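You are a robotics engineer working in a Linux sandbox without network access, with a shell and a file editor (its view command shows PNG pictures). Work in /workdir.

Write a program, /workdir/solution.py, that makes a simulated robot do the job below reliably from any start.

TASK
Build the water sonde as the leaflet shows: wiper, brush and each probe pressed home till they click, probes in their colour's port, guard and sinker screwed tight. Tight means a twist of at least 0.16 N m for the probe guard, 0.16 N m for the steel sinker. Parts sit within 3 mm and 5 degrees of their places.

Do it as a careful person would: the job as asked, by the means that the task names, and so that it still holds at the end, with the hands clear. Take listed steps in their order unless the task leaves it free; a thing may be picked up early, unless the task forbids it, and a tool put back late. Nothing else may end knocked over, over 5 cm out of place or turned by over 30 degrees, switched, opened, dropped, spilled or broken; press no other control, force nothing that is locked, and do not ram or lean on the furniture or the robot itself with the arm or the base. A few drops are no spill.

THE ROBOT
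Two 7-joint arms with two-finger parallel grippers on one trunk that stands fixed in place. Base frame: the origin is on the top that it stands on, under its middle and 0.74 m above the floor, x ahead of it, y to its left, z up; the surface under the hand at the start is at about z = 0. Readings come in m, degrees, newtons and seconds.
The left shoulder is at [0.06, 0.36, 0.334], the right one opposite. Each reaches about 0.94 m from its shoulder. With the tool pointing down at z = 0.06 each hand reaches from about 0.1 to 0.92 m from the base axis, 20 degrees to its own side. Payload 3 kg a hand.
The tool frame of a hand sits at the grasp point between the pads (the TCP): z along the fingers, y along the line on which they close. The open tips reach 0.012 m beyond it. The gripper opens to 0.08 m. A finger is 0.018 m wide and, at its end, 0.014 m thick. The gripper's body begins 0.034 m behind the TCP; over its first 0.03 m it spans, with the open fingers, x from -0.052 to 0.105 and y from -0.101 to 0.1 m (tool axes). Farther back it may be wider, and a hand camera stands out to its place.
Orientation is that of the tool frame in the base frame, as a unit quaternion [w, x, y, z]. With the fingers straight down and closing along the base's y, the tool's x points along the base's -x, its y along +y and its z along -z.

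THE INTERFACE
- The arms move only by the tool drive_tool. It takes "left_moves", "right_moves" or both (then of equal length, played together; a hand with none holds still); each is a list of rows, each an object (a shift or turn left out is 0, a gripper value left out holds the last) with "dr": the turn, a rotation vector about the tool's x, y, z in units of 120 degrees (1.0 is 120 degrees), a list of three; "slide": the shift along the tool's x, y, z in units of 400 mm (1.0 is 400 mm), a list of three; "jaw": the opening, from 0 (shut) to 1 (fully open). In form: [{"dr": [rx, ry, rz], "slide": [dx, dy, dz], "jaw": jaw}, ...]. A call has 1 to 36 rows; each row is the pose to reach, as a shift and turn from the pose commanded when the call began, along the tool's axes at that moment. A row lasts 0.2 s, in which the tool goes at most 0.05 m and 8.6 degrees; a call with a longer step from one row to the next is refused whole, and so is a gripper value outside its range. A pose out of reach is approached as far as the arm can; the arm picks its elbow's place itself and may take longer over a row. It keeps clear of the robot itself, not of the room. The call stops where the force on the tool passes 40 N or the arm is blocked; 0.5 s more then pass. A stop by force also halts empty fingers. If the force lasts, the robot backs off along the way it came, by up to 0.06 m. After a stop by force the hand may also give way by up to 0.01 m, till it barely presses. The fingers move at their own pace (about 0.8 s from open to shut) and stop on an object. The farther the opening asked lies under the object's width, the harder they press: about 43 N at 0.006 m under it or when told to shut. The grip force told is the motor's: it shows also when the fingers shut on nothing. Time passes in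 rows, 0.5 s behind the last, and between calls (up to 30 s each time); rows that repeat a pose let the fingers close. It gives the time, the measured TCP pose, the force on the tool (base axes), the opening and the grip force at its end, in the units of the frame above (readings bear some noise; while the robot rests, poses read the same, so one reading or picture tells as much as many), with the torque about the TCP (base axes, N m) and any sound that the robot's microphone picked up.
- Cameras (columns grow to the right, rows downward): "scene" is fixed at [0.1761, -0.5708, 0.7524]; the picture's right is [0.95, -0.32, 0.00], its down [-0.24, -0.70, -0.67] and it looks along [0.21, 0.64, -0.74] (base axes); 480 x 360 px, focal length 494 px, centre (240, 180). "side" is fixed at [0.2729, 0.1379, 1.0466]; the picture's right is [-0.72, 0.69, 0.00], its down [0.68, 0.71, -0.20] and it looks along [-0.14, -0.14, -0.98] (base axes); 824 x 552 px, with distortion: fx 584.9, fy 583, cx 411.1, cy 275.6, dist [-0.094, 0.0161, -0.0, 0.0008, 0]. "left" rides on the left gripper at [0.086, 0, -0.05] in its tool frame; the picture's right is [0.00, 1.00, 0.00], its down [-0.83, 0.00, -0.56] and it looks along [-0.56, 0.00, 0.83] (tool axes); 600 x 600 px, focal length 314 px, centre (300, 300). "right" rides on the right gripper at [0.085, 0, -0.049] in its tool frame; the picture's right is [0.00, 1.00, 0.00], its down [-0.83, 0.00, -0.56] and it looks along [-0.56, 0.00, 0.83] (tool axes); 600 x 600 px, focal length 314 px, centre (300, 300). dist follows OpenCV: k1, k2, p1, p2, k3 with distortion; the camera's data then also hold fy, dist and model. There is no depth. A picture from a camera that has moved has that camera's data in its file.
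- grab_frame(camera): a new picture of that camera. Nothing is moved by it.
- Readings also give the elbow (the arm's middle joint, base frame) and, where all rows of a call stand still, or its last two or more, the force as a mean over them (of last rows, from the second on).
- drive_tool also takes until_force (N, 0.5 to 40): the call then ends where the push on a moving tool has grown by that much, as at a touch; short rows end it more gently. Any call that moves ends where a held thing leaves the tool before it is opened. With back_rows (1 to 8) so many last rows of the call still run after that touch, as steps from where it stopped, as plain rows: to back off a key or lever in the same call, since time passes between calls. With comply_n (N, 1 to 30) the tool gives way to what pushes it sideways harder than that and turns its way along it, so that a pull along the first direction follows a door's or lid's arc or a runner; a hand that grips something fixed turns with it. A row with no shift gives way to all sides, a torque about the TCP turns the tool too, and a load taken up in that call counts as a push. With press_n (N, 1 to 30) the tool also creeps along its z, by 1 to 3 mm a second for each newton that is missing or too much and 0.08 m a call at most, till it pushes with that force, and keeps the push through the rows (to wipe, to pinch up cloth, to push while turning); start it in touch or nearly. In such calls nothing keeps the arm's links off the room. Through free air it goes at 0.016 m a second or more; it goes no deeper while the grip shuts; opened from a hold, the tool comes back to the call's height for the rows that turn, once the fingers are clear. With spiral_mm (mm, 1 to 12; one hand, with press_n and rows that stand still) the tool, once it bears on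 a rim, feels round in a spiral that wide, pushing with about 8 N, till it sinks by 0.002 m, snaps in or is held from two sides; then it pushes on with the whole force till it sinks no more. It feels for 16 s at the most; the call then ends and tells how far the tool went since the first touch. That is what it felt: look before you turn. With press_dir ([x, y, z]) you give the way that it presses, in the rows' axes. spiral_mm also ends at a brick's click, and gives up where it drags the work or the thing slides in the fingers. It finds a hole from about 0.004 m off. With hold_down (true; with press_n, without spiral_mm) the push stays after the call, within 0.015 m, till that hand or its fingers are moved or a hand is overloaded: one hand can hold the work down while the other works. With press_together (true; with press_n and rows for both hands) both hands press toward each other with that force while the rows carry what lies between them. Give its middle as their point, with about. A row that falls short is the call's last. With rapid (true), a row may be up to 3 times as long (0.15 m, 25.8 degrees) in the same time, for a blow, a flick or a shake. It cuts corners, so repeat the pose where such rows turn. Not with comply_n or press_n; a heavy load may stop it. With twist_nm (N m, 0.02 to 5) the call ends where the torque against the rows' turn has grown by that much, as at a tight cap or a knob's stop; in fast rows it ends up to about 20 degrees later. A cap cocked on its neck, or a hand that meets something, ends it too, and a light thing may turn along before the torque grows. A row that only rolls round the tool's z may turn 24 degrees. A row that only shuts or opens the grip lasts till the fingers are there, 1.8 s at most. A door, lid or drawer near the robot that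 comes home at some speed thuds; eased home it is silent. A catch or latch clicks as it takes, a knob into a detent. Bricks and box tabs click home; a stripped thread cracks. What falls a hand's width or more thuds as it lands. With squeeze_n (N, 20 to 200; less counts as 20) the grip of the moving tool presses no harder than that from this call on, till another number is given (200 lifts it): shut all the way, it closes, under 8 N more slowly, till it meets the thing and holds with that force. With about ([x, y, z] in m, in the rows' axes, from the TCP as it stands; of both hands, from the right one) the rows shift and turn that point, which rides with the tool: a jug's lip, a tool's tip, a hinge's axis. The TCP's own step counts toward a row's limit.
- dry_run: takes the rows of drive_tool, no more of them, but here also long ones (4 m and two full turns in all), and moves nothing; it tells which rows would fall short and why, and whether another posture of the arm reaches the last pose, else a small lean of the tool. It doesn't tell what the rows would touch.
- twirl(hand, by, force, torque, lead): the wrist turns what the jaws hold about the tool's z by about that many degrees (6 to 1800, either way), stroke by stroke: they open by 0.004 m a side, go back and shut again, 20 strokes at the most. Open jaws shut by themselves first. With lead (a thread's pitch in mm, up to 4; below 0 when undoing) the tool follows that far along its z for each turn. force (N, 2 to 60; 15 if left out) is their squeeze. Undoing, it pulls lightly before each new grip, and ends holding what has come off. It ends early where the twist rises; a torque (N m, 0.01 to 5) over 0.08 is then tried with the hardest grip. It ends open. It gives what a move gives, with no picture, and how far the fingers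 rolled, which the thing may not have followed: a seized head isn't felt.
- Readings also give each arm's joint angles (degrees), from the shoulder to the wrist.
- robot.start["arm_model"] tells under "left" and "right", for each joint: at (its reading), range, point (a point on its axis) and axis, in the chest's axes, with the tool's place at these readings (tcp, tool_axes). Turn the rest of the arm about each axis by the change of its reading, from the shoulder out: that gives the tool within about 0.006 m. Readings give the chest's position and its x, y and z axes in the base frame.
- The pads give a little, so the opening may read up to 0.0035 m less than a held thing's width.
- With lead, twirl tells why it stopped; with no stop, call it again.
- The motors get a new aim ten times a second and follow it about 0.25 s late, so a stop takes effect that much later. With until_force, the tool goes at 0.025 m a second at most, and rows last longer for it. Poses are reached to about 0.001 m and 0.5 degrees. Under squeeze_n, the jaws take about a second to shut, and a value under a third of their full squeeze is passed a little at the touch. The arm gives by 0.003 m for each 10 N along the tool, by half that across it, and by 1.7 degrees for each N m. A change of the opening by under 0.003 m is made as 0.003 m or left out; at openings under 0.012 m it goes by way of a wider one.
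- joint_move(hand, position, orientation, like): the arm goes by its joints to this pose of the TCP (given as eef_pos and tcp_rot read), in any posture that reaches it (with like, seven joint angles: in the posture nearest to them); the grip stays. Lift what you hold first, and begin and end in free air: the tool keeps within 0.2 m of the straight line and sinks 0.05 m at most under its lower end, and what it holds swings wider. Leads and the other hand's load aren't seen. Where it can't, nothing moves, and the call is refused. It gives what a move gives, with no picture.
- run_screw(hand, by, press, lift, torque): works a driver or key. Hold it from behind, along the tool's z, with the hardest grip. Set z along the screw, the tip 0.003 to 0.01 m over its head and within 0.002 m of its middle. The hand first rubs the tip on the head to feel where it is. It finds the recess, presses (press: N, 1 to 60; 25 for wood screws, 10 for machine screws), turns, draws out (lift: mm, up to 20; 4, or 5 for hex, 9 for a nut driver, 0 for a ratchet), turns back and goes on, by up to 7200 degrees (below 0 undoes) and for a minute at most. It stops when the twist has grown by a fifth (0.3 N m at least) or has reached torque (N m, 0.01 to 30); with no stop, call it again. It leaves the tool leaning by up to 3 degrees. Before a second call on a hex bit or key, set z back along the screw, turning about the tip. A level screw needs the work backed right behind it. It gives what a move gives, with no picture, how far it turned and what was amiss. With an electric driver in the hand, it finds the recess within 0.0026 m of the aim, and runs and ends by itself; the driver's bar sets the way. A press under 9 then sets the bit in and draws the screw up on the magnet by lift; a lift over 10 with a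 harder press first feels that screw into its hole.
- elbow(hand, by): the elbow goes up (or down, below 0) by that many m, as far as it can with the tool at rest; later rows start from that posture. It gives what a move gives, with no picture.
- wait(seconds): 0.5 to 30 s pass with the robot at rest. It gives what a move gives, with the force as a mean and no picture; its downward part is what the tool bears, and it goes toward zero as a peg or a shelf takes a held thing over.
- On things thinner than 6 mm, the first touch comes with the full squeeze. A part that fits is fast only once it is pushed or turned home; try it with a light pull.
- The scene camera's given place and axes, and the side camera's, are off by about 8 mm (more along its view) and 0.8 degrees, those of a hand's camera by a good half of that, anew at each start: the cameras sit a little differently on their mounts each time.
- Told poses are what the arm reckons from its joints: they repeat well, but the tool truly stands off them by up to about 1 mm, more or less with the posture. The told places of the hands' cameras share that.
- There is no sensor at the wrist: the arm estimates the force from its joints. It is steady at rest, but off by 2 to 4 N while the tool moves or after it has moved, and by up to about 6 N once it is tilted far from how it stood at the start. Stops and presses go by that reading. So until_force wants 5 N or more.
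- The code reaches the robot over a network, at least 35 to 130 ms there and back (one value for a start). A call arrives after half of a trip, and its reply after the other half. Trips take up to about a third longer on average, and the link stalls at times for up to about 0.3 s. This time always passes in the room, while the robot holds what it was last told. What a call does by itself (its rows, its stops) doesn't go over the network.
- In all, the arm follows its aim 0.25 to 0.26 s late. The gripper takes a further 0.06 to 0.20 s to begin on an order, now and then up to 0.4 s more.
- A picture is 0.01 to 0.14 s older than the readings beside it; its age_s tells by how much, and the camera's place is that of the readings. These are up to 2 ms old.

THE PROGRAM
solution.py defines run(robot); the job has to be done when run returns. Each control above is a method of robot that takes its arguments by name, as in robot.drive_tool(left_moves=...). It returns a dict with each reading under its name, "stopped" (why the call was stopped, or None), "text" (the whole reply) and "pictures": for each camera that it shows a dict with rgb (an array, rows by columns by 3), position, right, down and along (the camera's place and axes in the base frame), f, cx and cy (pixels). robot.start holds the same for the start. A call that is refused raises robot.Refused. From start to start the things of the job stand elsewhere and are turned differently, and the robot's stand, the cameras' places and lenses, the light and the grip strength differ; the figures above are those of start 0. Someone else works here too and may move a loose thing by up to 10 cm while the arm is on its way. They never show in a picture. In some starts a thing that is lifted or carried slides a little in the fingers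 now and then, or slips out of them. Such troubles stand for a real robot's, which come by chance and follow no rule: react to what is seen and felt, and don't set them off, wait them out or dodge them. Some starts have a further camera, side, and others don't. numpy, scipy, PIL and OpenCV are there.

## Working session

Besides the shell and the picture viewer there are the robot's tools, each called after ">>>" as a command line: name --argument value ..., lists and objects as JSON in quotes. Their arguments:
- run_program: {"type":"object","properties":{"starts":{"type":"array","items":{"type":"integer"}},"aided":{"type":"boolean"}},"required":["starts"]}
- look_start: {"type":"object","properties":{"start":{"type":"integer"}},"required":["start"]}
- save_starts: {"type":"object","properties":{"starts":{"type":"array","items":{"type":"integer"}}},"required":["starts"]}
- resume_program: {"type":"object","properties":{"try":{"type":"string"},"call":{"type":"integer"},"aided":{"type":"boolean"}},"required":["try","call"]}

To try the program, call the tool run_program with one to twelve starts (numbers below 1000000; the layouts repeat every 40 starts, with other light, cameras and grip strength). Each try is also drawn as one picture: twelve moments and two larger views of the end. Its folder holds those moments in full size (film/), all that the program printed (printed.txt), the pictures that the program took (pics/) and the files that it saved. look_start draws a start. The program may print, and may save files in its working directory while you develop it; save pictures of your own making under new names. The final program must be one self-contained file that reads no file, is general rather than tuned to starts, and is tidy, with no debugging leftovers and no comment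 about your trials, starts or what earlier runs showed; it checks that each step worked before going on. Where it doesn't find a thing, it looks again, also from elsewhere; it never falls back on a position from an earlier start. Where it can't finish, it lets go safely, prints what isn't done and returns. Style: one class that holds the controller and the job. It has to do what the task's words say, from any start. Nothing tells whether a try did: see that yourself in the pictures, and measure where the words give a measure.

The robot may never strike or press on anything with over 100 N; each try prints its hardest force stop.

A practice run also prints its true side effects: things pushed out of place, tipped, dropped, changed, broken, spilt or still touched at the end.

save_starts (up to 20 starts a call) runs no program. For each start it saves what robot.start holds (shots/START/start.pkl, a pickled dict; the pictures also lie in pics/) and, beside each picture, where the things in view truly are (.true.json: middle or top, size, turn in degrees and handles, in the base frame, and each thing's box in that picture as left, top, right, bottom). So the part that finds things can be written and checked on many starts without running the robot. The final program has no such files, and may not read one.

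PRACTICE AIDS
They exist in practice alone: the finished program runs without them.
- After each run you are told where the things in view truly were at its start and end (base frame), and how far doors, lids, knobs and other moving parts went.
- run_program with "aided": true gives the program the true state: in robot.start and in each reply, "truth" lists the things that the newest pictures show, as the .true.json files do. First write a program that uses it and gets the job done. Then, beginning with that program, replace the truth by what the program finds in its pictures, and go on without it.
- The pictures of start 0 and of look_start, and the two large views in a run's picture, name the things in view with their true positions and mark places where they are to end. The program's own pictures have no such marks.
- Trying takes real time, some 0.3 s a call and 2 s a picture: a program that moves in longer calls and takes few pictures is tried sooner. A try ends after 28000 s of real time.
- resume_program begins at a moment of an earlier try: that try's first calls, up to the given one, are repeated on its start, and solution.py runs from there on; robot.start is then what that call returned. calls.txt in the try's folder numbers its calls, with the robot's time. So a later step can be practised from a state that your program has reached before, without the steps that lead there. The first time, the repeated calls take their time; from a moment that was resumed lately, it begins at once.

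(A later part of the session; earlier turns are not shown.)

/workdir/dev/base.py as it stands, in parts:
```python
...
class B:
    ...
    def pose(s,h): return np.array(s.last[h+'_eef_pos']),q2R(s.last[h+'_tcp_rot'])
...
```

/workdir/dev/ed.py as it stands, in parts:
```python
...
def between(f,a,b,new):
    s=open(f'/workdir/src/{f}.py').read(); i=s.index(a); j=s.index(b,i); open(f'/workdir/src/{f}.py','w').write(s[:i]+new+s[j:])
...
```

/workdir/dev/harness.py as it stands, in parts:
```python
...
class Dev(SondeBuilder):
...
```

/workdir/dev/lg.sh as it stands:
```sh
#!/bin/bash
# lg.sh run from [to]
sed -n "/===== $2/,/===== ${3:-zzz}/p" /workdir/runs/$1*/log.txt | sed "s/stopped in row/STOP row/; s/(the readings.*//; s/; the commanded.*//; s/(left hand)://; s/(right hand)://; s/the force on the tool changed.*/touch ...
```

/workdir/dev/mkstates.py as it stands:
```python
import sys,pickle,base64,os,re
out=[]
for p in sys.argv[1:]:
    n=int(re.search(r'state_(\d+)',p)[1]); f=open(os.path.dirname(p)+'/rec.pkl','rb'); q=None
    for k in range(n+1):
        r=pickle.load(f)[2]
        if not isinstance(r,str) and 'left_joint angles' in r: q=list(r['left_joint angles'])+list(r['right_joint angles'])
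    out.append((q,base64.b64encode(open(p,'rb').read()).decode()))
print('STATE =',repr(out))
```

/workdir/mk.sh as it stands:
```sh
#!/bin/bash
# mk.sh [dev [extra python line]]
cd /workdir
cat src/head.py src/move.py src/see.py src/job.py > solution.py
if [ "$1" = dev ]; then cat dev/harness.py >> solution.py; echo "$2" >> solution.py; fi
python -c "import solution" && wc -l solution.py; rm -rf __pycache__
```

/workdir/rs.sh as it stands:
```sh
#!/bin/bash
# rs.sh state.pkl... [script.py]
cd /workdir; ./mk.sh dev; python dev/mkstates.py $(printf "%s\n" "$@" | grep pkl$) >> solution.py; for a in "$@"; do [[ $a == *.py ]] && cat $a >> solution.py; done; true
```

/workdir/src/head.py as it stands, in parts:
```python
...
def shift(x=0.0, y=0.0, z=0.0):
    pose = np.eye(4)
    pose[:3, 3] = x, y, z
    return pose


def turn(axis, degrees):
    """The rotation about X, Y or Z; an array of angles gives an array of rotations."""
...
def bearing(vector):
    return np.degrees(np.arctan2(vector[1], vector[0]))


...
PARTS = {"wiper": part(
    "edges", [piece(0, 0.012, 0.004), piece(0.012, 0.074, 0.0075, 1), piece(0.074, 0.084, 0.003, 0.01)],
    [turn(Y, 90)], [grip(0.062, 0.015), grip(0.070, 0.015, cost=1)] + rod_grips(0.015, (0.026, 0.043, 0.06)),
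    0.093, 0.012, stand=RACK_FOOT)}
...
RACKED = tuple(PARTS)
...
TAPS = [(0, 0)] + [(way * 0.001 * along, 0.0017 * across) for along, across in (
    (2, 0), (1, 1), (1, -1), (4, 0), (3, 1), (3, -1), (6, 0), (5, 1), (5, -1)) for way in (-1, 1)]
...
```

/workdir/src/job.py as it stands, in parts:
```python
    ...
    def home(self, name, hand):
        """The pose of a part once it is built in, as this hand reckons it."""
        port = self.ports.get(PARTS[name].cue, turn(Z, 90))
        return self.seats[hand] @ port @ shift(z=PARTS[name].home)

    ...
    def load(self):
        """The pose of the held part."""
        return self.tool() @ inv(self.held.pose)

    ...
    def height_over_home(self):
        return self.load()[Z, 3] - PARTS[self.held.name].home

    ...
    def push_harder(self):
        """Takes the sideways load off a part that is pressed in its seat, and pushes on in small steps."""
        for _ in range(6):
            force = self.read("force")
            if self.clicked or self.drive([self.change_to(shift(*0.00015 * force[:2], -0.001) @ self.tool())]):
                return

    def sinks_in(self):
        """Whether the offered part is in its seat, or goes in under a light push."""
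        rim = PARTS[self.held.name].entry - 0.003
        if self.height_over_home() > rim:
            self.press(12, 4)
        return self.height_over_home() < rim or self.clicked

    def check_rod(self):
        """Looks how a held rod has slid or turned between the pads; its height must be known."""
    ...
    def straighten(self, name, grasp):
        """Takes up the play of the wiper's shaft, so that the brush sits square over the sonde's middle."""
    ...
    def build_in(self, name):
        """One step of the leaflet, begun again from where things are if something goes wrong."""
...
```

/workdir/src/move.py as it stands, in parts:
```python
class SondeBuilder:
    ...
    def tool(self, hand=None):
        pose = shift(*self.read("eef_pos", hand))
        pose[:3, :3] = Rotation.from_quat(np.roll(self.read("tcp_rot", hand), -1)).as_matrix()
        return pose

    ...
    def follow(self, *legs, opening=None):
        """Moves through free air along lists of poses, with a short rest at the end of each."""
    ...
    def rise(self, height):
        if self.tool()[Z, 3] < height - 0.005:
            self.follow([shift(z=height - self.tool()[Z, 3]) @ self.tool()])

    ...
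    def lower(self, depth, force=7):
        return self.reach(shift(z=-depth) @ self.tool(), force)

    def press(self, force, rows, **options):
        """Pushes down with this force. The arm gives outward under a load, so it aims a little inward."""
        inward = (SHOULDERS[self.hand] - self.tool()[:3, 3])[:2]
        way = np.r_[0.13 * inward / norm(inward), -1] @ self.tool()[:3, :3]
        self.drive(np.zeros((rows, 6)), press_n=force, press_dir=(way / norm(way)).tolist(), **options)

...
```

```bash
cd /workdir; W=170 dev/lg.sh 046 "green probe" brush | cut -c1-170
```

```text
===== green probe after call 99
plan green probe 0 right tilt 0 w 0.014 skew 0 cost 2.4 2.5s
  #101 t224.2 r 12  p[0.3564 0.2594 0.1160] F[2 0 1] Tz0.17 g0.0297 q[55 40 11 94 -10 47 -95]
hover green probe #102 r0.90 d [-0.1  1.   0. ] err[-0.1 0.8 0.0] yaw 0.0 true -114.0 tilt 0
  #103 t226.2 r 6 {uf: 8} p[0.3551 0.2588 0.0954] F[-0 0 0] Tz0.24 g0.0297 q[55 42 11 94 -10 45 -94]
  #104 t228.4 r 8 {uf: 8} p[0.3549 0.2600 0.0657] F[0 0 2] Tz0.21 g0.0297 q[56 45 10 93 -11 43 -94]
  #105 t229.6 r 1  p[0.3549 0.2600 0.0656] F[0 0 2] Tz0.17 g0.0138 q[56 45 10 93 -11 43 -94]
  #106 t230.7 r 2  p[0.3543 0.2596 0.1162] F[0 0 -1] Tz0.23 g0.0138 q[55 40 12 94 -10 47 -94]
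  #108 t234.2 r 13  p[0.3150 0.0215 0.2574] F[1 -1 -0] Tz0.18 g0.0138 q[35 -10 21 141 5 48 -185]
  #109 t235.8 r 5 {uf: 7} p[0.3162 0.0214 0.2407] F[1 -1 2] Tz0.05 g0.0138 q[35 -8 22 142 4 45 -184]
  #110 t240.2 r 19 {uf: 7} p[0.3151 0.0199 0.1685] F[-1 2 2] Tz0.19 g0.0138 q[34 1 22 145 -1 34 -181]
  #111 t241.6 r 6 {uf: 7} p[0.3163 0.0210 0.1604] F[-1 2 2] Tz0.18 g0.0138 q[34 2 22 145 -2 32 -180] STOP row 4  touch
  #112 t243.0 r 4 {press_n: 12} p[0.3163 0.0212 0.1604] F[-1 -0 14] Tz0.17 g0.0138 q[34 2 22 145 -2 33 -180]
  #113 t244.0 r 2  p[0.3151 0.0200 0.2358] F[0 -0 -1] Tz0.09 g0.0138 q[34 -8 22 142 4 45 -184]
  #115 t245.2 r 2  p[0.3135 0.0176 0.1657] F[0 -0 0] Tz0.02 g0.0138 q[34 1 22 147 -1 32 -181]
  #116 t246.4 r 6 {uf: 7} p[0.3139 0.0181 0.1604] F[1 0 0] Tz0.11 g0.0138 q[34 2 22 147 -1 31 -180] STOP row 3  touch
  #117 t247.8 r 4 {press_n: 12} p[0.3138 0.0182 0.1604] F[0 -2 12] Tz0.06 g0.0138 q[34 2 22 147 -1 31 -180]
  #118 t248.6 r 1  p[0.3132 0.0175 0.1633] F[1 -0 -1] Tz0.18 g0.0138 q[34 1 23 147 -1 31 -180]
  #119 t249.4 r 1  p[0.3149 0.0200 0.1648] F[0 2 -1] Tz0.21 g0.0138 q[34 1 23 146 -1 32 -180]
  #120 t250.7 r 5 {uf: 7} p[0.3155 0.0203 0.1604] F[0 -0 2] Tz0.10 g0.0138 q[33 2 23 146 -2 31 -180] STOP row 3  touch
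  #121 t252.0 r 4 {press_n: 12} p[0.3153 0.0202 0.1604] F[0 -2 11] Tz0.11 g0.0138 q[33 2 23 146 -2 31 -180]
  #122 t252.8 r 1  p[0.3144 0.0193 0.1636] F[2 -0 2] Tz0.15 g0.0138 q[33 1 23 146 -1 31 -180]
  #123 t253.6 r 1  p[0.3128 0.0162 0.1660] F[1 0 0] Tz0.04 g0.0138 q[33 0 23 147 1 31 -182]
  #124 t255.2 r 5 {uf: 7} p[0.3133 0.0162 0.1539] F[0 -0 1] Tz-0.19 g0.0138 q[33 2 23 147 -1 29 -181] STOP row 5  touch
  #125 t257.4 r 8 {press_n: 30} p[0.3131 0.0169 0.1482] F[-2 -2 31] Tz0.22 g0.0138 q[33 3 23 148 -2 28 -180] heard: snap
  #126 t259.2 r 6 {press_n: 2} p[0.3130 0.0166 0.1482] F[2 4 1] Tz0.24 g0.0138 q[33 3 23 148 -2 28 -180]
note green probe [0.3132 0.0168 0.0928] err[0.1 -0.6 -0.2] yaw -122.7 true -44.0 tilt 0
  #127 t261.1 r 1  p[0.3130 0.0166 0.1482] F[-1 0 0] Tz0.24 g0.0217 q[33 3 23 148 -2 28 -180]
  #128 t262.1 r 2  p[0.3121 0.0157 0.1970] F[1 -0 0] Tz0.16 g0.0217 q[33 -4 23 146 4 36 -184]
===== blue probe after call 128
plan blue probe 0 right tilt 0 w 0.014 skew 0 cost 2.4 2.6s
  #130 t267.4 r 9  p[0.4013 0.2380 0.1155] F[0 -1 1] Tz0.15 g0.0297 q[46 41 17 93 -15 48 -171]
hover blue probe #131 r0.93 d [-0.1  0.8  0. ] err[-0.5 0.1 0.0] yaw 0.0 true -114.0 tilt 0
  #132 t269.2 r 5 {uf: 8} p[0.4006 0.2389 0.0957] F[1 -1 2] Tz0.11 g0.0297 q[46 43 17 93 -16 46 -171]
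  #133 t271.4 r 8 {uf: 8} p[0.4008 0.2401 0.0662] F[0 1 0] Tz0.08 g0.0297 q[46 46 16 92 -17 44 -170]
  #134 t272.4 r 1  p[0.4009 0.2402 0.0663] F[0 1 0] Tz0.08 g0.014 q[46 46 16 92 -17 44 -170]
  #135 t273.4 r 2  p[0.4004 0.2389 0.1159] F[1 0 -0] Tz0.17 g0.014 q[45 41 18 93 -16 48 -170]
  #137 t278.7 r 22  p[0.3070 0.1155 0.2394] F[1 2 1] Tz0.16 g0.014 q[60 4 2 128 -2 47 -20]
  #138 t282.6 r 16  p[0.2590 0.0011 0.2536] F[-0 -1 1] Tz0.12 g0.014 q[57 -17 5 150 -3 47 85]
  #139 t284.2 r 5 {uf: 7} p[0.2594 0.0009 0.2362] F[1 -1 2] Tz0.09 g0.014 q[57 -15 6 151 -4 44 86]
  #140 t288.4 r 18 {uf: 7} p[0.2594 0.0012 0.1646] F[-1 -1 0] Tz-0.02 g0.0138 q[55 -5 7 154 -6 31 88]
  #141 t289.6 r 7 {uf: 7} p[0.2595 0.0009 0.1598] F[0 1 -1] Tz0.13 g0.0138 q[55 -4 7 154 -6 30 88] STOP row 4  touch
  #142 t291.0 r 4 {press_n: 12} p[0.2591 0.0008 0.1552] F[-1 0 10] Tz0.15 g0.0138 q[55 -4 7 154 -6 29 88]
  #143 t292.0 r 2  p[0.2590 -0.0004 0.2307] F[0 0 1] Tz0.18 g0.0138 q[55 -15 7 152 -3 43 85]
  #145 t293.3 r 2  p[0.2692 -0.0024 0.1581] F[1 1 0] Tz0.25 g0.0138 q[56 -3 3 152 10 33 71]
  #146 t294.3 r 5 {uf: 7} p[0.2691 -0.0024 0.1577] F[-1 1 2] Tz0.22 g0.0138 q[56 -3 3 152 10 33 71] STOP row 2  touch
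  #147 t295.7 r 4 {press_n: 12} p[0.2697 -0.0021 0.1567] F[-2 -2 13] Tz0.21 g0.0138 q[55 -3 3 152 10 33 71]
  #148 t296.5 r 1  p[0.2693 -0.0025 0.1567] F[4 -3 4] Tz0.22 g0.0138 q[55 -3 4 153 10 32 71]
  #149 t297.6 r 6 {uf: 7} p[0.2686 -0.0022 0.1551] F[2 -0 -0] Tz0.15 g0.0138 q[55 -3 4 153 11 32 71] STOP row 3  touch
  #150 t299.0 r 4 {press_n: 12} p[0.2685 -0.0022 0.1551] F[2 -2 11] Tz0.16 g0.0138 q[55 -3 4 153 11 32 71]
  #151 t299.8 r 1  p[0.2676 -0.0024 0.1555] F[3 1 -3] Tz0.10 g0.0138 q[55 -3 4 153 11 31 71]
  #152 t300.6 r 1  p[0.2682 -0.0029 0.1560] F[-2 4 -6] Tz0.09 g0.0138 q[55 -3 4 153 12 32 69]
  #153 t301.7 r 5 {uf: 7} p[0.2694 -0.0030 0.1578] F[1 -2 2] Tz0.07 g0.0138 q[55 -3 4 152 11 33 69] STOP row 3  touch
  #154 t303.1 r 4 {press_n: 12} p[0.2696 -0.0027 0.1571] F[1 -3 12] Tz0.16 g0.0138 q[55 -3 4 152 11 33 70]
  #155 t303.9 r 1  p[0.2697 -0.0022 0.1570] F[2 -8 9] Tz0.09 g0.0138 q[55 -3 4 152 10 33 71]
  #156 t304.9 r 5 {uf: 7} p[0.2692 -0.0023 0.1554] F[-2 -4 -1] Tz0.05 g0.0138 q[55 -3 4 152 10 33 71] STOP row 3  touch
  #157 t306.3 r 4 {press_n: 12} p[0.2692 -0.0019 0.1553] F[-1 -6 13] Tz0.08 g0.0138 q[55 -3 4 152 10 33 71]
  #158 t307.1 r 1  p[0.2689 -0.0024 0.1554] F[2 1 -5] Tz0.23 g0.0138 q[55 -3 4 152 10 32 71]
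  #159 t307.9 r 1  p[0.2689 -0.0017 0.1595] F[-0 -4 1] Tz0.28 g0.0138 q[55 -3 4 152 11 34 70]
  #160 t309.0 r 5 {uf: 7} p[0.2694 -0.0005 0.1594] F[1 0 1] Tz-0.14 g0.0138 q[55 -3 4 152 11 33 70] STOP row 2  touch
  #161 t310.4 r 4 {press_n: 12} p[0.2695 -0.0013 0.1565] F[-2 -6 14] Tz0.12 g0.0138 q[55 -3 4 152 11 33 70]
  #162 t311.1 r 1  p[0.2692 -0.0017 0.1568] F[-0 -1 -1] Tz0.07 g0.0138 q[55 -3 4 152 11 33 70]
  #163 t311.9 r 1  p[0.2683 -0.0029 0.1600] F[0 1 1] Tz0.20 g0.0138 q[55 -4 4 153 11 33 70]
  #164 t313.1 r 5 {uf: 7} p[0.2677 -0.0025 0.1559] F[-0 2 -1] Tz0.15 g0.0138 q[55 -3 4 153 11 32 70] STOP row 3  touch
  #165 t314.5 r 4 {press_n: 12} p[0.2679 -0.0027 0.1552] F[-3 0 12] Tz0.07 g0.0138 q[54 -3 4 153 12 32 70]
  #166 t315.3 r 1  p[0.2677 -0.0029 0.1553] F[0 5 -3] Tz0.14 g0.0138 q[54 -3 5 153 11 32 70]
  #167 t316.1 r 1  p[0.2682 -0.0036 0.1563] F[-4 8 -7] Tz0.15 g0.0138 q[54 -3 4 153 11 32 70]
  #168 t317.3 r 6 {uf: 7} p[0.2698 -0.0038 0.1575] F[1 -1 0] Tz0.19 g0.0138 q[54 -4 4 153 11 32 70] STOP row 3  touch
  #169 t318.7 r 4 {press_n: 12} p[0.2700 -0.0042 0.1567] F[-2 4 12] Tz0.10 g0.0138 q[54 -3 4 153 11 32 70]
  #170 t319.5 r 1  p[0.2674 -0.0020 0.1570] F[6 -1 8] Tz0.23 g0.0138 q[54 -3 5 152 9 32 73]
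  #171 t320.6 r 5 {uf: 7} p[0.2675 -0.0021 0.1552] F[6 2 -0] Tz0.19 g0.0138 q[54 -3 5 153 10 32 72] STOP row 3  touch
  #172 t322.0 r 4 {press_n: 12} p[0.2670 -0.0020 0.1553] F[8 -1 12] Tz0.20 g0.0138 q[54 -3 5 153 9 32 72]
  #173 t322.8 r 1  p[0.2658 -0.0023 0.1554] F[7 4 -4] Tz0.10 g0.0138 q[54 -3 5 153 10 31 72]
  #174 t323.6 r 1  p[0.2693 -0.0030 0.1563] F[-5 8 -7] Tz0.09 g0.0138 q[54 -3 5 152 12 33 68]
  #175 t324.7 r 5 {uf: 7} p[0.2715 -0.0034 0.1580] F[1 -0 3] Tz0.13 g0.0138 q[54 -3 5 152 12 34 69] STOP row 3  touch
  #176 t326.1 r 4 {press_n: 12} p[0.2718 -0.0033 0.1570] F[-1 1 11] Tz0.02 g0.0138 q[54 -3 5 152 12 34 69]
  #177 t326.8 r 1  p[0.2688 -0.0023 0.1570] F[6 -5 8] Tz0.27 g0.0138 q[54 -3 5 152 9 32 72]
  #178 t327.9 r 5 {uf: 7} p[0.2678 -0.0019 0.1553] F[3 1 -1] Tz0.14 g0.0138 q[54 -3 6 153 9 32 72] STOP row 2  touch
  #179 t329.3 r 4 {press_n: 12} p[0.2677 -0.0019 0.1553] F[4 -2 12] Tz0.25 g0.0138 q[54 -3 6 153 9 32 72]
  #180 t330.1 r 1  p[0.2673 -0.0019 0.1553] F[4 2 -3] Tz0.23 g0.0138 q[54 -3 6 153 9 32 72]
  #181 t330.9 r 1  p[0.2691 -0.0023 0.1566] F[-4 -2 -5] Tz0.36 g0.0138 q[54 -3 5 152 12 34 69]
  #182 t331.8 r 6 {uf: 7} p[0.2713 -0.0013 0.1606] F[1 0 -2] Tz0.16 g0.0138 q[53 -3 5 152 12 34 69] STOP row 2  touch
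  #183 t333.2 r 4 {press_n: 12} p[0.2712 -0.0023 0.1567] F[-2 -3 12] Tz0.27 g0.0138 q[53 -3 5 152 12 33 69]
  #184 t334.0 r 1  p[0.2685 -0.0030 0.1569] F[7 -0 7] Tz0.11 g0.0138 q[53 -4 6 153 10 31 71]
  #185 t335.1 r 5 {uf: 7} p[0.2678 -0.0027 0.1552] F[4 1 -1] Tz0.07 g0.0138 q[53 -3 6 153 10 31 71] STOP row 3  touch
  #186 t336.5 r 4 {press_n: 12} p[0.2675 -0.0027 0.1552] F[5 -0 11] Tz0.08 g0.0138 q[53 -3 6 153 10 31 71]
  #187 t337.3 r 1  p[0.2664 -0.0031 0.1555] F[6 6 -6] Tz0.09 g0.0138 q[53 -4 6 154 10 31 71]
  #188 t338.1 r 1  p[0.2681 -0.0037 0.1554] F[-2 10 -9] Tz0.17 g0.0138 q[53 -3 5 152 13 33 68]
  #189 t339.2 r 5 {uf: 7} p[0.2685 -0.0038 0.1554] F[1 3 -1] Tz0.22 g0.0138 q[53 -3 6 152 13 33 68] STOP row 3  touch
  #190 t340.6 r 4 {press_n: 12} p[0.2696 -0.0039 0.1549] F[-3 4 12] Tz0.08 g0.0138 q[53 -3 6 152 12 33 68]
  #191 t341.4 r 1  p[0.2693 -0.0042 0.1550] F[1 7 -6] Tz-0.03 g0.0138 q[53 -3 6 153 12 32 69]
  #192 t342.2 r 1  p[0.2659 -0.0021 0.1599] F[8 1 -2] Tz0.30 g0.0138 q[53 -4 6 152 10 33 72]
  #193 t343.3 r 5 {uf: 7} p[0.2655 -0.0020 0.1565] F[3 2 -5] Tz0.27 g0.0138 q[53 -3 6 153 10 32 72] STOP row 3  touch
  #194 t344.7 r 4 {press_n: 12} p[0.2653 -0.0019 0.1553] F[5 2 10] Tz0.17 g0.0138 q[53 -3 6 152 10 33 71]
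  #195 t345.5 r 1  p[0.2648 -0.0020 0.1555] F[7 5 -6] Tz0.14 g0.0138 q[53 -3 7 153 10 32 72]
  #196 t346.3 r 1  p[0.2698 -0.0039 0.1550] F[-10 9 -10] Tz0.12 g0.0138 q[53 -3 6 152 13 33 68]
  #197 t347.4 r 5 {uf: 7} p[0.2702 -0.0039 0.1550] F[-1 1 0] Tz0.12 g0.0138 q[52 -3 6 152 12 33 69] STOP row 3  touch
  #198 t348.8 r 4 {press_n: 12} p[0.2703 -0.0041 0.1551] F[-1 -2 12] Tz0.13 g0.0138 q[52 -3 6 152 13 33 68]
  #199 t349.6 r 1  p[0.2700 -0.0041 0.1552] F[2 2 -3] Tz0.16 g0.0138 q[52 -3 6 152 12 32 69]
  #200 t350.4 r 1  p[0.2655 -0.0009 0.1571] F[5 -3 -7] Tz0.31 g0.0138 q[52 -3 7 152 10 33 71]
  #201 t351.4 r 6 {uf: 7} p[0.2657 -0.0010 0.1589] F[4 -2 1] Tz-0.07 g0.0138 q[52 -4 7 152 11 33 71] STOP row 2  touch
  #202 t352.8 r 4 {press_n: 12} p[0.2654 -0.0006 0.1562] F[3 -4 11] Tz0.22 g0.0138 q[52 -3 7 152 11 33 71]
  #203 t353.6 r 1  p[0.2650 -0.0008 0.1562] F[6 -0 -2] Tz0.17 g0.0138 q[52 -3 7 153 11 32 71]
  #204 t354.3 r 1  p[0.2705 -0.0030 0.1557] F[-8 2 -7] Tz0.18 g0.0138 q[52 -3 6 152 13 34 68]
  #205 t355.4 r 6 {uf: 7} p[0.2708 -0.0028 0.1557] F[0 0 1] Tz0.20 g0.0138 q[52 -3 6 152 12 34 68] STOP row 2  touch
  #206 t356.8 r 4 {press_n: 12} p[0.2709 -0.0028 0.1556] F[-1 -2 15] Tz0.20 g0.0138 q[52 -3 6 152 13 34 68]
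  #207 t357.6 r 1  p[0.2705 -0.0030 0.1557] F[2 3 -2] Tz0.30 g0.0138 q[52 -3 6 152 12 33 68]
  #208 t358.4 r 1  p[0.2645 -0.0029 0.1603] F[3 1 2] Tz0.13 g0.0138 q[52 -4 7 153 11 33 70]
  #209 t359.5 r 5 {uf: 7} p[0.2646 -0.0023 0.1561] F[2 2 -4] Tz0.08 g0.0138 q[52 -3 7 153 12 32 70] STOP row 3  touch
  #210 t360.9 r 4 {press_n: 12} p[0.2645 -0.0021 0.1556] F[1 -1 12] Tz0.05 g0.0138 q[52 -3 7 153 12 32 70]
  #211 t361.7 r 1  p[0.2642 -0.0022 0.1557] F[5 3 -4] Tz-0.02 g0.0138 q[52 -3 8 153 11 32 70]
  #212 t362.5 r 1  p[0.2706 -0.0040 0.1574] F[-3 8 -3] Tz0.07 g0.0138 q[52 -3 7 152 12 33 69]
  #213 t363.5 r 5 {uf: 7} p[0.2720 -0.0062 0.1611] F[-0 0 1] Tz0.09 g0.0138 q[51 -4 7 152 12 34 69] STOP row 2  touch
  #214 t364.9 r 4 {press_n: 12} p[0.2724 -0.0050 0.1593] F[-2 5 12] Tz0.11 g0.0138 q[51 -4 7 152 11 33 70]
RECOVER
  #215 t366.1 r 3  p[0.2728 -0.0072 0.2547] F[-0 0 1] Tz0.19 g0.0138 q[50 -16 7 148 10 50 71]
  #217 t371.5 r 22  p[0.3536 0.1403 0.2008] F[0 1 0] Tz0.07 g0.0138 q[53 14 6 121 1 43 -76]
  #218 t375.7 r 18  p[0.3981 0.2311 0.1085] F[0 -0 1] Tz0.03 g0.0138 q[40 40 22 101 -20 38 -180]
  #219 t378.4 r 28 {uf: 6} p[0.3976 0.2306 0.0777] F[0 -3 1] Tz0.27 g0.0138 q[40 43 22 100 -22 36 -180] STOP row 10  touch
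  #220 t379.4 r 20 {uf: 6} p[0.3978 0.2306 0.0777] F[1 -3 2] Tz0.18 g0.0138 q[40 43 22 100 -22 36 -180] STOP row 2  touch
  #221 t380.5 r 20 {uf: 6} p[0.3979 0.2306 0.0777] F[2 -3 2] Tz0.10 g0.0138 q[40 43 22 100 -22 36 -180] STOP row 2  touch
  #222 t381.6 r 3 {press_n: 2} p[0.3979 0.2306 0.0777] F[2 -3 2] Tz0.10 g0.0138 q[40 43 22 100 -22 36 -180]
note blue probe [0.3997 0.2389 0.0291] err[0.9 3.8 8.1] yaw -107.8 true -96.0 tilt 13
  #223 t383.1 r 1  p[0.3979 0.2307 0.0776] F[1 -2 1] Tz0.10 g0.0217 q[40 43 22 100 -22 36 -180]
  #224 t384.7 r 5  p[0.3961 0.2262 0.1716] F[1 -1 -1] Tz-0.01 g0.0217 q[36 33 27 102 -18 44 -182]
  #226 t390.4 r 22  p[0.4419 0.1524 0.2959] F[-0 -1 1] Tz0.09 g0.0798 q[50 16 4 102 -3 60 -42]
  #227 t392.4 r 7  p[0.4437 0.1350 0.3304] F[0 -0 -1] Tz0.00 g0.0798 q[51 13 1 103 0 63 -9]
  #230 t394.9 r 8  p[0.2882 0.2233 0.3292] F[1 -2 1] Tz0.15 g0.0798 q[65 13 4 103 -1 62 9]
find purple probe [228, 231] r0.74 err[0.1 0.3 0.0] yaw 0.0 true -114.0 tilt 0
note purple probe [0.4207 0.2848 0.01  ] err[-0.3 -0.2 0.0] yaw 0.0 true -114.0 tilt 0
find blue probe [228, 231] r0.84 err[-5.6 -9.1 -0.1] yaw 58.5 true 148.0 tilt 90
note blue probe [0.4381 0.1513 0.0069] err[-5.6 -9.1 -0.1] yaw 58.5 true 148.0 tilt 90
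  #233 t399.5 r 10  p[0.4351 0.1737 0.1161] F[1 -2 -1] Tz0.04 g0.0798 q[58 34 -3 104 3 42 34]
  #236 t403.2 r 14  p[0.4450 0.2028 0.1166] F[1 -0 -1] Tz0.10 g0.0798 q[71 40 -18 95 16 48 106]
  #239 t408.4 r 22  p[0.4683 0.1243 0.1709] F[1 0 0] Tz0.08 g0.0798 q[43 26 8 108 -4 47 -40]
  #240 t409.6 r 3  p[0.4677 0.1212 0.1736] F[1 -0 0] Tz0.19 g0.0798 q[41 25 9 108 -5 47 -47]
find blue probe [234, 237, 241] r0.16 err[-30.2 -16.8 40.0] yaw 0.0 true 148.0 tilt 90
find blue probe [234, 237, 241] r0.86 err[-5.6 -8.7 -0.1] yaw 58.9 true 148.0 tilt 90
hover blue probe #234 r0.86 d [0.1 0.1 0. ] err[-5.7 -8.9 -0.1] yaw 59.0 true 148.0 tilt 90
held blue probe #234 r0.47 d [40.6 28.3 -8. ] err[-12.5 5.7 23.5] yaw -165.9 true 148.0 tilt 90
held blue probe #234 r0.86 d [-0.8  0.4  0.9] err[-5.7 -8.8 -0.5] yaw 57.6 true 148.0 tilt 90
held blue probe #234 r0.86 d [-0.9  0.2  1.6] err[-6.2 -9.0 0.2] yaw 58.1 true 148.0 tilt 90
held blue probe #234 r0.86 d [-0.1 -0.1  1.1] err[-5.9 -8.8 -0.1] yaw 57.9 true 148.0 tilt 90
held blue probe #234 r0.85 d [-0.2  0.9  1. ] err[-0.4 -0.3 -0.6] yaw -121.5 true 148.0 tilt 90
note blue probe [0.4819 0.2232 0.0059] err[-0.4 -0.3 -0.6] yaw -121.5 true 148.0 tilt 90
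find brush [228, 231] r0.86 err[0.6 -0.0 -0.3] yaw 59.9 true -120.0 tilt 0
note brush [0.4406 0.07   0.    ] err[0.6 -0.0 -0.3] yaw 59.9 true -120.0 tilt 0
===== purple probe after call 241
plan purple probe 0 right tilt 0 w 0.014 skew 0 cost 2.3 2.9s
  #243 t420.1 r 17  p[0.4214 0.2846 0.1161] F[2 -0 -1] Tz0.27 g0.0297 q[66 49 -8 77 7 55 58]
hover purple probe #244 r0.90 d [1.1 0.3 0. ] err[0.8 0.1 0.0] yaw 0.0 true -114.0 tilt 0
  #245 t422.1 r 6 {uf: 8} p[0.4224 0.2848 0.0962] F[-1 0 1] Tz0.29 g0.0297 q[66 51 -7 77 7 53 57]
  #246 t424.3 r 8 {uf: 8} p[0.4213 0.2850 0.0657] F[-1 -1 0] Tz0.21 g0.0297 q[66 54 -7 76 7 50 57]
  #247 t425.3 r 1  p[0.4213 0.2850 0.0658] F[-0 -1 0] Tz0.21 g0.014 q[66 54 -7 76 7 50 57]
  #248 t426.3 r 2  p[0.4216 0.2846 0.1156] F[2 0 0] Tz0.03 g0.014 q[66 49 -7 77 6 54 57]
  #250 t431.2 r 20  p[0.2818 0.0277 0.2583] F[0 -0 0] Tz-0.03 g0.014 q[55 -10 7 141 -6 52 -61]
  #251 t432.8 r 5 {uf: 7} p[0.2814 0.0280 0.2403] F[1 -2 0] Tz0.12 g0.014 q[55 -8 7 142 -7 49 -60]
  #252 t436.9 r 18 {uf: 7} p[0.2817 0.0270 0.1695] F[-1 -0 -0] Tz0.18 g0.014 q[54 0 8 145 -10 38 -57]
  #253 t438.5 r 7 {uf: 7} p[0.2817 0.0275 0.1604] F[1 -0 2] Tz0.12 g0.014 q[54 1 8 146 -11 36 -56] STOP row 5  touch
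  #254 t439.9 r 4 {press_n: 12} p[0.2814 0.0278 0.1603] F[1 -3 14] Tz0.21 g0.014 q[54 1 8 146 -12 36 -55]
  #255 t440.9 r 2  p[0.2820 0.0268 0.2360] F[-0 0 0] Tz0.12 g0.014 q[54 -8 8 143 -7 48 -60]
  #257 t442.0 r 2  p[0.2828 0.0280 0.1647] F[1 -1 -1] Tz0.05 g0.014 q[53 0 7 147 -0 33 -66]
  #258 t443.3 r 6 {uf: 7} p[0.2832 0.0279 0.1606] F[0 -1 -0] Tz0.22 g0.014 q[53 1 7 147 -1 32 -66] STOP row 3  touch
  #259 t444.7 r 4 {press_n: 12} p[0.2831 0.0278 0.1606] F[-0 -3 12] Tz0.30 g0.014 q[53 0 7 148 -0 32 -66]
  #260 t445.4 r 1  p[0.2824 0.0274 0.1621] F[1 -0 -0] Tz0.10 g0.014 q[53 0 7 148 -0 32 -66]
  #261 t446.2 r 1  p[0.2834 0.0255 0.1658] F[-1 -0 0] Tz0.16 g0.014 q[53 -0 7 148 0 33 -66]
  #262 t447.5 r 5 {uf: 7} p[0.2838 0.0259 0.1605] F[-0 -1 1] Tz0.10 g0.014 q[52 0 7 148 -0 32 -66] STOP row 3  touch
  #263 t448.9 r 4 {press_n: 12} p[0.2838 0.0261 0.1605] F[-1 -2 12] Tz0.12 g0.014 q[52 0 7 148 -0 32 -66]
  #264 t449.7 r 1  p[0.2829 0.0254 0.1622] F[-0 -1 -1] Tz0.05 g0.014 q[52 0 8 148 0 32 -66]
  #265 t450.4 r 1  p[0.2817 0.0290 0.1656] F[0 -2 -0] Tz0.19 g0.014 q[53 0 8 147 -0 34 -66]
  #266 t451.9 r 5 {uf: 7} p[0.2812 0.0288 0.1546] F[2 -2 -3] Tz0.17 g0.014 q[52 2 8 147 -1 32 -65] STOP row 4  touch
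  #267 t454.1 r 8 {press_n: 30} p[0.2813 0.0289 0.1486] F[-4 -9 31] Tz0.27 g0.014 q[52 2 8 147 -1 30 -65] heard: snap
  #268 t455.9 r 6 {press_n: 2} p[0.2814 0.0290 0.1486] F[-0 -3 2] Tz0.15 g0.014 q[52 2 8 147 -1 31 -65]
note purple probe [0.2799 0.0288 0.0937] err[-1.0 1.1 0.7] yaw 126.3 true 12.0 tilt 1
  #269 t457.4 r 1  p[0.2814 0.0290 0.1486] F[-0 -2 2] Tz0.14 g0.022 q[52 2 8 147 -1 31 -65]
  #270 t458.3 r 2  p[0.2807 0.0286 0.1988] F[0 1 0] Tz0.15 g0.022 q[52 -5 8 146 1 39 -66]
===== brush after call 270
```

```bash
cd /workdir; cat > /tmp/e1.py <<'EOF'
from ed import *
between('job.py','    def feel_for_seat(self):','    def straighten(self','''    def tap(self, tool):
        """Lifts the held part, moves it over to this pose and lowers it until it touches."""
        self.rise(tool[Z, 3] + 0.003)
        self.follow([tool])
        self.lower(0.025)

    def feel_for_seat(self):
        """Learns how a part sits in the fingers, from a touch on its seat's rim and from a look at it.
        Then taps round until it sinks in."""
        name, entry, touched = self.held.name, PARTS[self.held.name].entry, self.tool()
        self.tap(shift(z=0.012) @ touched @ shift(y=0.0025))
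        rim = self.height_over_home() + max(touched[Z, 3] - self.tool()[Z, 3], 0)
        self.held.pose = inv(shift(z=entry - rim) @ self.load()) @ self.tool()
        if name in RACKED:
            self.rise(self.tool()[Z, 3] + 0.08)
            self.check_rod()
        foot = self.home(name, self.hand)[:3, 3] + (0, 0, entry)
        aim = shift(*foot) @ turn(Z, bearing(self.tool()[:2, Y]) - 90)
        start = shift(*foot) @ turn(Z, bearing(self.load()[:2, X])) @ self.held.pose
        for along, across in TAPS:
            self.tap(aim @ shift(along, across, 0.005) @ inv(aim) @ start)
            if self.sinks_in():
                return
        raise RuntimeError("it did not find its seat")

    def click_home(self):
        """Presses the offered part into its seat until it clicks."""
        for attempt in range(2):
            if attempt or not self.sinks_in():
                self.feel_for_seat()
            self.press(30, 8)
            self.push_harder()
            self.press(2, 6)
            if self.clicked and self.height_over_home() < 0.008:
                return
        raise RuntimeError("it did not click home")

''')
EOF
cat dev/ed.py; /tmp/py /tmp/e1.py; grep -n "def tap" -A45 src/job.py | head -60
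cat > /tmp/s3.py <<'EOF'
ERR={'wiper':(-5,0,0.005),'red probe':(0,0,0.006),'yellow probe':(-6,0,-0.004),'green probe':(3,0.003,0.004),'blue probe':(-4,0.001,0.005),'purple probe':(0,0.003,-0.004),'brush':(0,0.001,0.005)}
def SCRIPT(b):
    old=Dev.offer
    def spoiled(s):
        if s.held.name in ERR:
            a,x,z=ERR.pop(s.held.name); s.held.pose=s.held.pose@turn(Y,a)@shift(x,0,z)
        old(s)
    Dev.offer=spoiled
    for n in list(PARTS)[:7]: b.build_in(n)
EOF
./rs.sh runs/038_start211/state_53.pkl /tmp/s3.py
```

```text
def sub(f,a,b):
    s=open(f'/workdir/src/{f}.py').read(); assert s.count(a)==1,(f,s.count(a),a); open(f'/workdir/src/{f}.py','w').write(s.replace(a,b))
def between(f,a,b,new):
    s=open(f'/workdir/src/{f}.py').read(); i=s.index(a); j=s.index(b,i); open(f'/workdir/src/{f}.py','w').write(s[:i]+new+s[j:])
def rep(f,a,b):
    p=f'/workdir/src/{f}.py'; s=open(p).read(); assert s.count(a)==1,(f,a,s.count(a)); open(p,'w').write(s.replace(a,b))
1578 solution.pyTraceback (most recent call last):
  File "/tmp/e1.py", line 2, in <module>
    between('job.py','    def feel_for_seat(self):','    def straighten(self','''    def tap(self, tool):
    ~~~~~~~^^^^^^^^^^^^^^^^^^^^^^^^^^^^^^^^^^^^^^^^^^^^^^^^^^^^^^^^^^^^^^^^^^^^^^^^^^^^^^^^^^^^^^^^^^^^^^
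            """Lifts the held part, moves it over to this pose and lowers it until it touches."""
            ^^^^^^^^^^^^^^^^^^^^^^^^^^^^^^^^^^^^^^^^^^^^^^^^^^^^^^^^^^^^^^^^^^^^^^^^^^^^^^^^^^^^^
    ...<34 lines>...
    
    
    ''')
    ^^^^
  File "/workdir/dev/ed.py", line 4, in between
    s=open(f'/workdir/src/{f}.py').read(); i=s.index(a); j=s.index(b,i); open(f'/workdir/src/{f}.py','w').write(s[:i]+new+s[j:])
      ~~~~^^^^^^^^^^^^^^^^^^^^^^^^
FileNotFoundError: [Errno 2] No such file or directory: '/workdir/src/job.py.py'
```

```bash
cd /workdir; sed -i "s/'job.py'/'job'/" /tmp/e1.py; /tmp/py /tmp/e1.py; grep -n "def tap" src/job.py; ./rs.sh runs/038_start211/state_53.pkl /tmp/s3.py
```

```text
484:    def tap(self, tool):
1586 solution.py
```

>>> resume_program --try "038_start211" --call 53 --aided true

```text
start 211: the program ran to its end; ended at 431 s after 246 calls; force stops 2, the hardest at 42 N; side effects: none; picture: runs/047_start211/film.png
truly, at the start (base frame, m): wiper motor middle [0.335, 0.214, 0.052], turned -114.0 degrees; acidity probe middle [0.401, 0.239, 0.047], turned -114.0 degrees; conductivity probe middle [0.375, 0.305, 0.047], turned -114.0 degrees; oxygen probe middle [0.38, 0.193, 0.047], turned -114.0 degrees; turbidity probe middle [0.355, 0.259, 0.047], turned -114.0 degrees; nitrate probe middle [0.421, 0.285, 0.047], turned -114.0 degrees; wiper brush middle [0.44, 0.07, 0.008], turned -120.0 degrees; probe guard middle [0.216, -0.178, 0.043], turned 156.0 degrees; steel sinker middle [0.483, -0.193, 0.011], turned -15.0 degrees; leaflet middle [0.586, 0.112, 0.133], turned -87.0 degrees; extraction cartridge middle [0.295, 0.441, 0.047], turned -90.0 degrees; bleed knob middle [0.39, 0.46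, 0.01], turned -90.0 degrees; extraction cartridge middle [0.295, 0.487, 0.047], turned -90.0 degrees; probe block middle [0.378, 0.249, 0.011], turned -114.0 degrees; vacuum gauge middle [0.4, 0.55, 0.017], turned -90.0 degrees; extraction cartridge middle [0.295, 0.533, 0.047], turned -90.0 degrees
truly, at the end (base frame, m): wiper motor middle [0.291, 0.0, 0.135], turned -109.0 degrees; acidity probe middle [0.261, 0.0, 0.13], turned -10.0 degrees; conductivity probe middle [0.281, -0.028, 0.13], turned -145.0 degrees; oxygen probe middle [0.312, -0.017, 0.13], turned -35.0 degrees; turbidity probe middle [0.313, 0.017, 0.13], turned -53.0 degrees; nitrate probe middle [0.281, 0.027, 0.13], turned 173.0 degrees; wiper brush middle [0.292, 0.0, 0.176], turned -90.0 degrees; probe guard middle [0.216, -0.178, 0.043], turned 156.0 degrees; steel sinker middle [0.483, -0.193, 0.011], turned -15.0 degrees; leaflet middle [0.586, 0.112, 0.133], turned -87.0 degrees; probe block middle [0.378, 0.249, 0.011], turned -114.0 degrees; leaflet middle [0.604, 0.74, 0.133], turned -90.0 degrees
time 430.6
```

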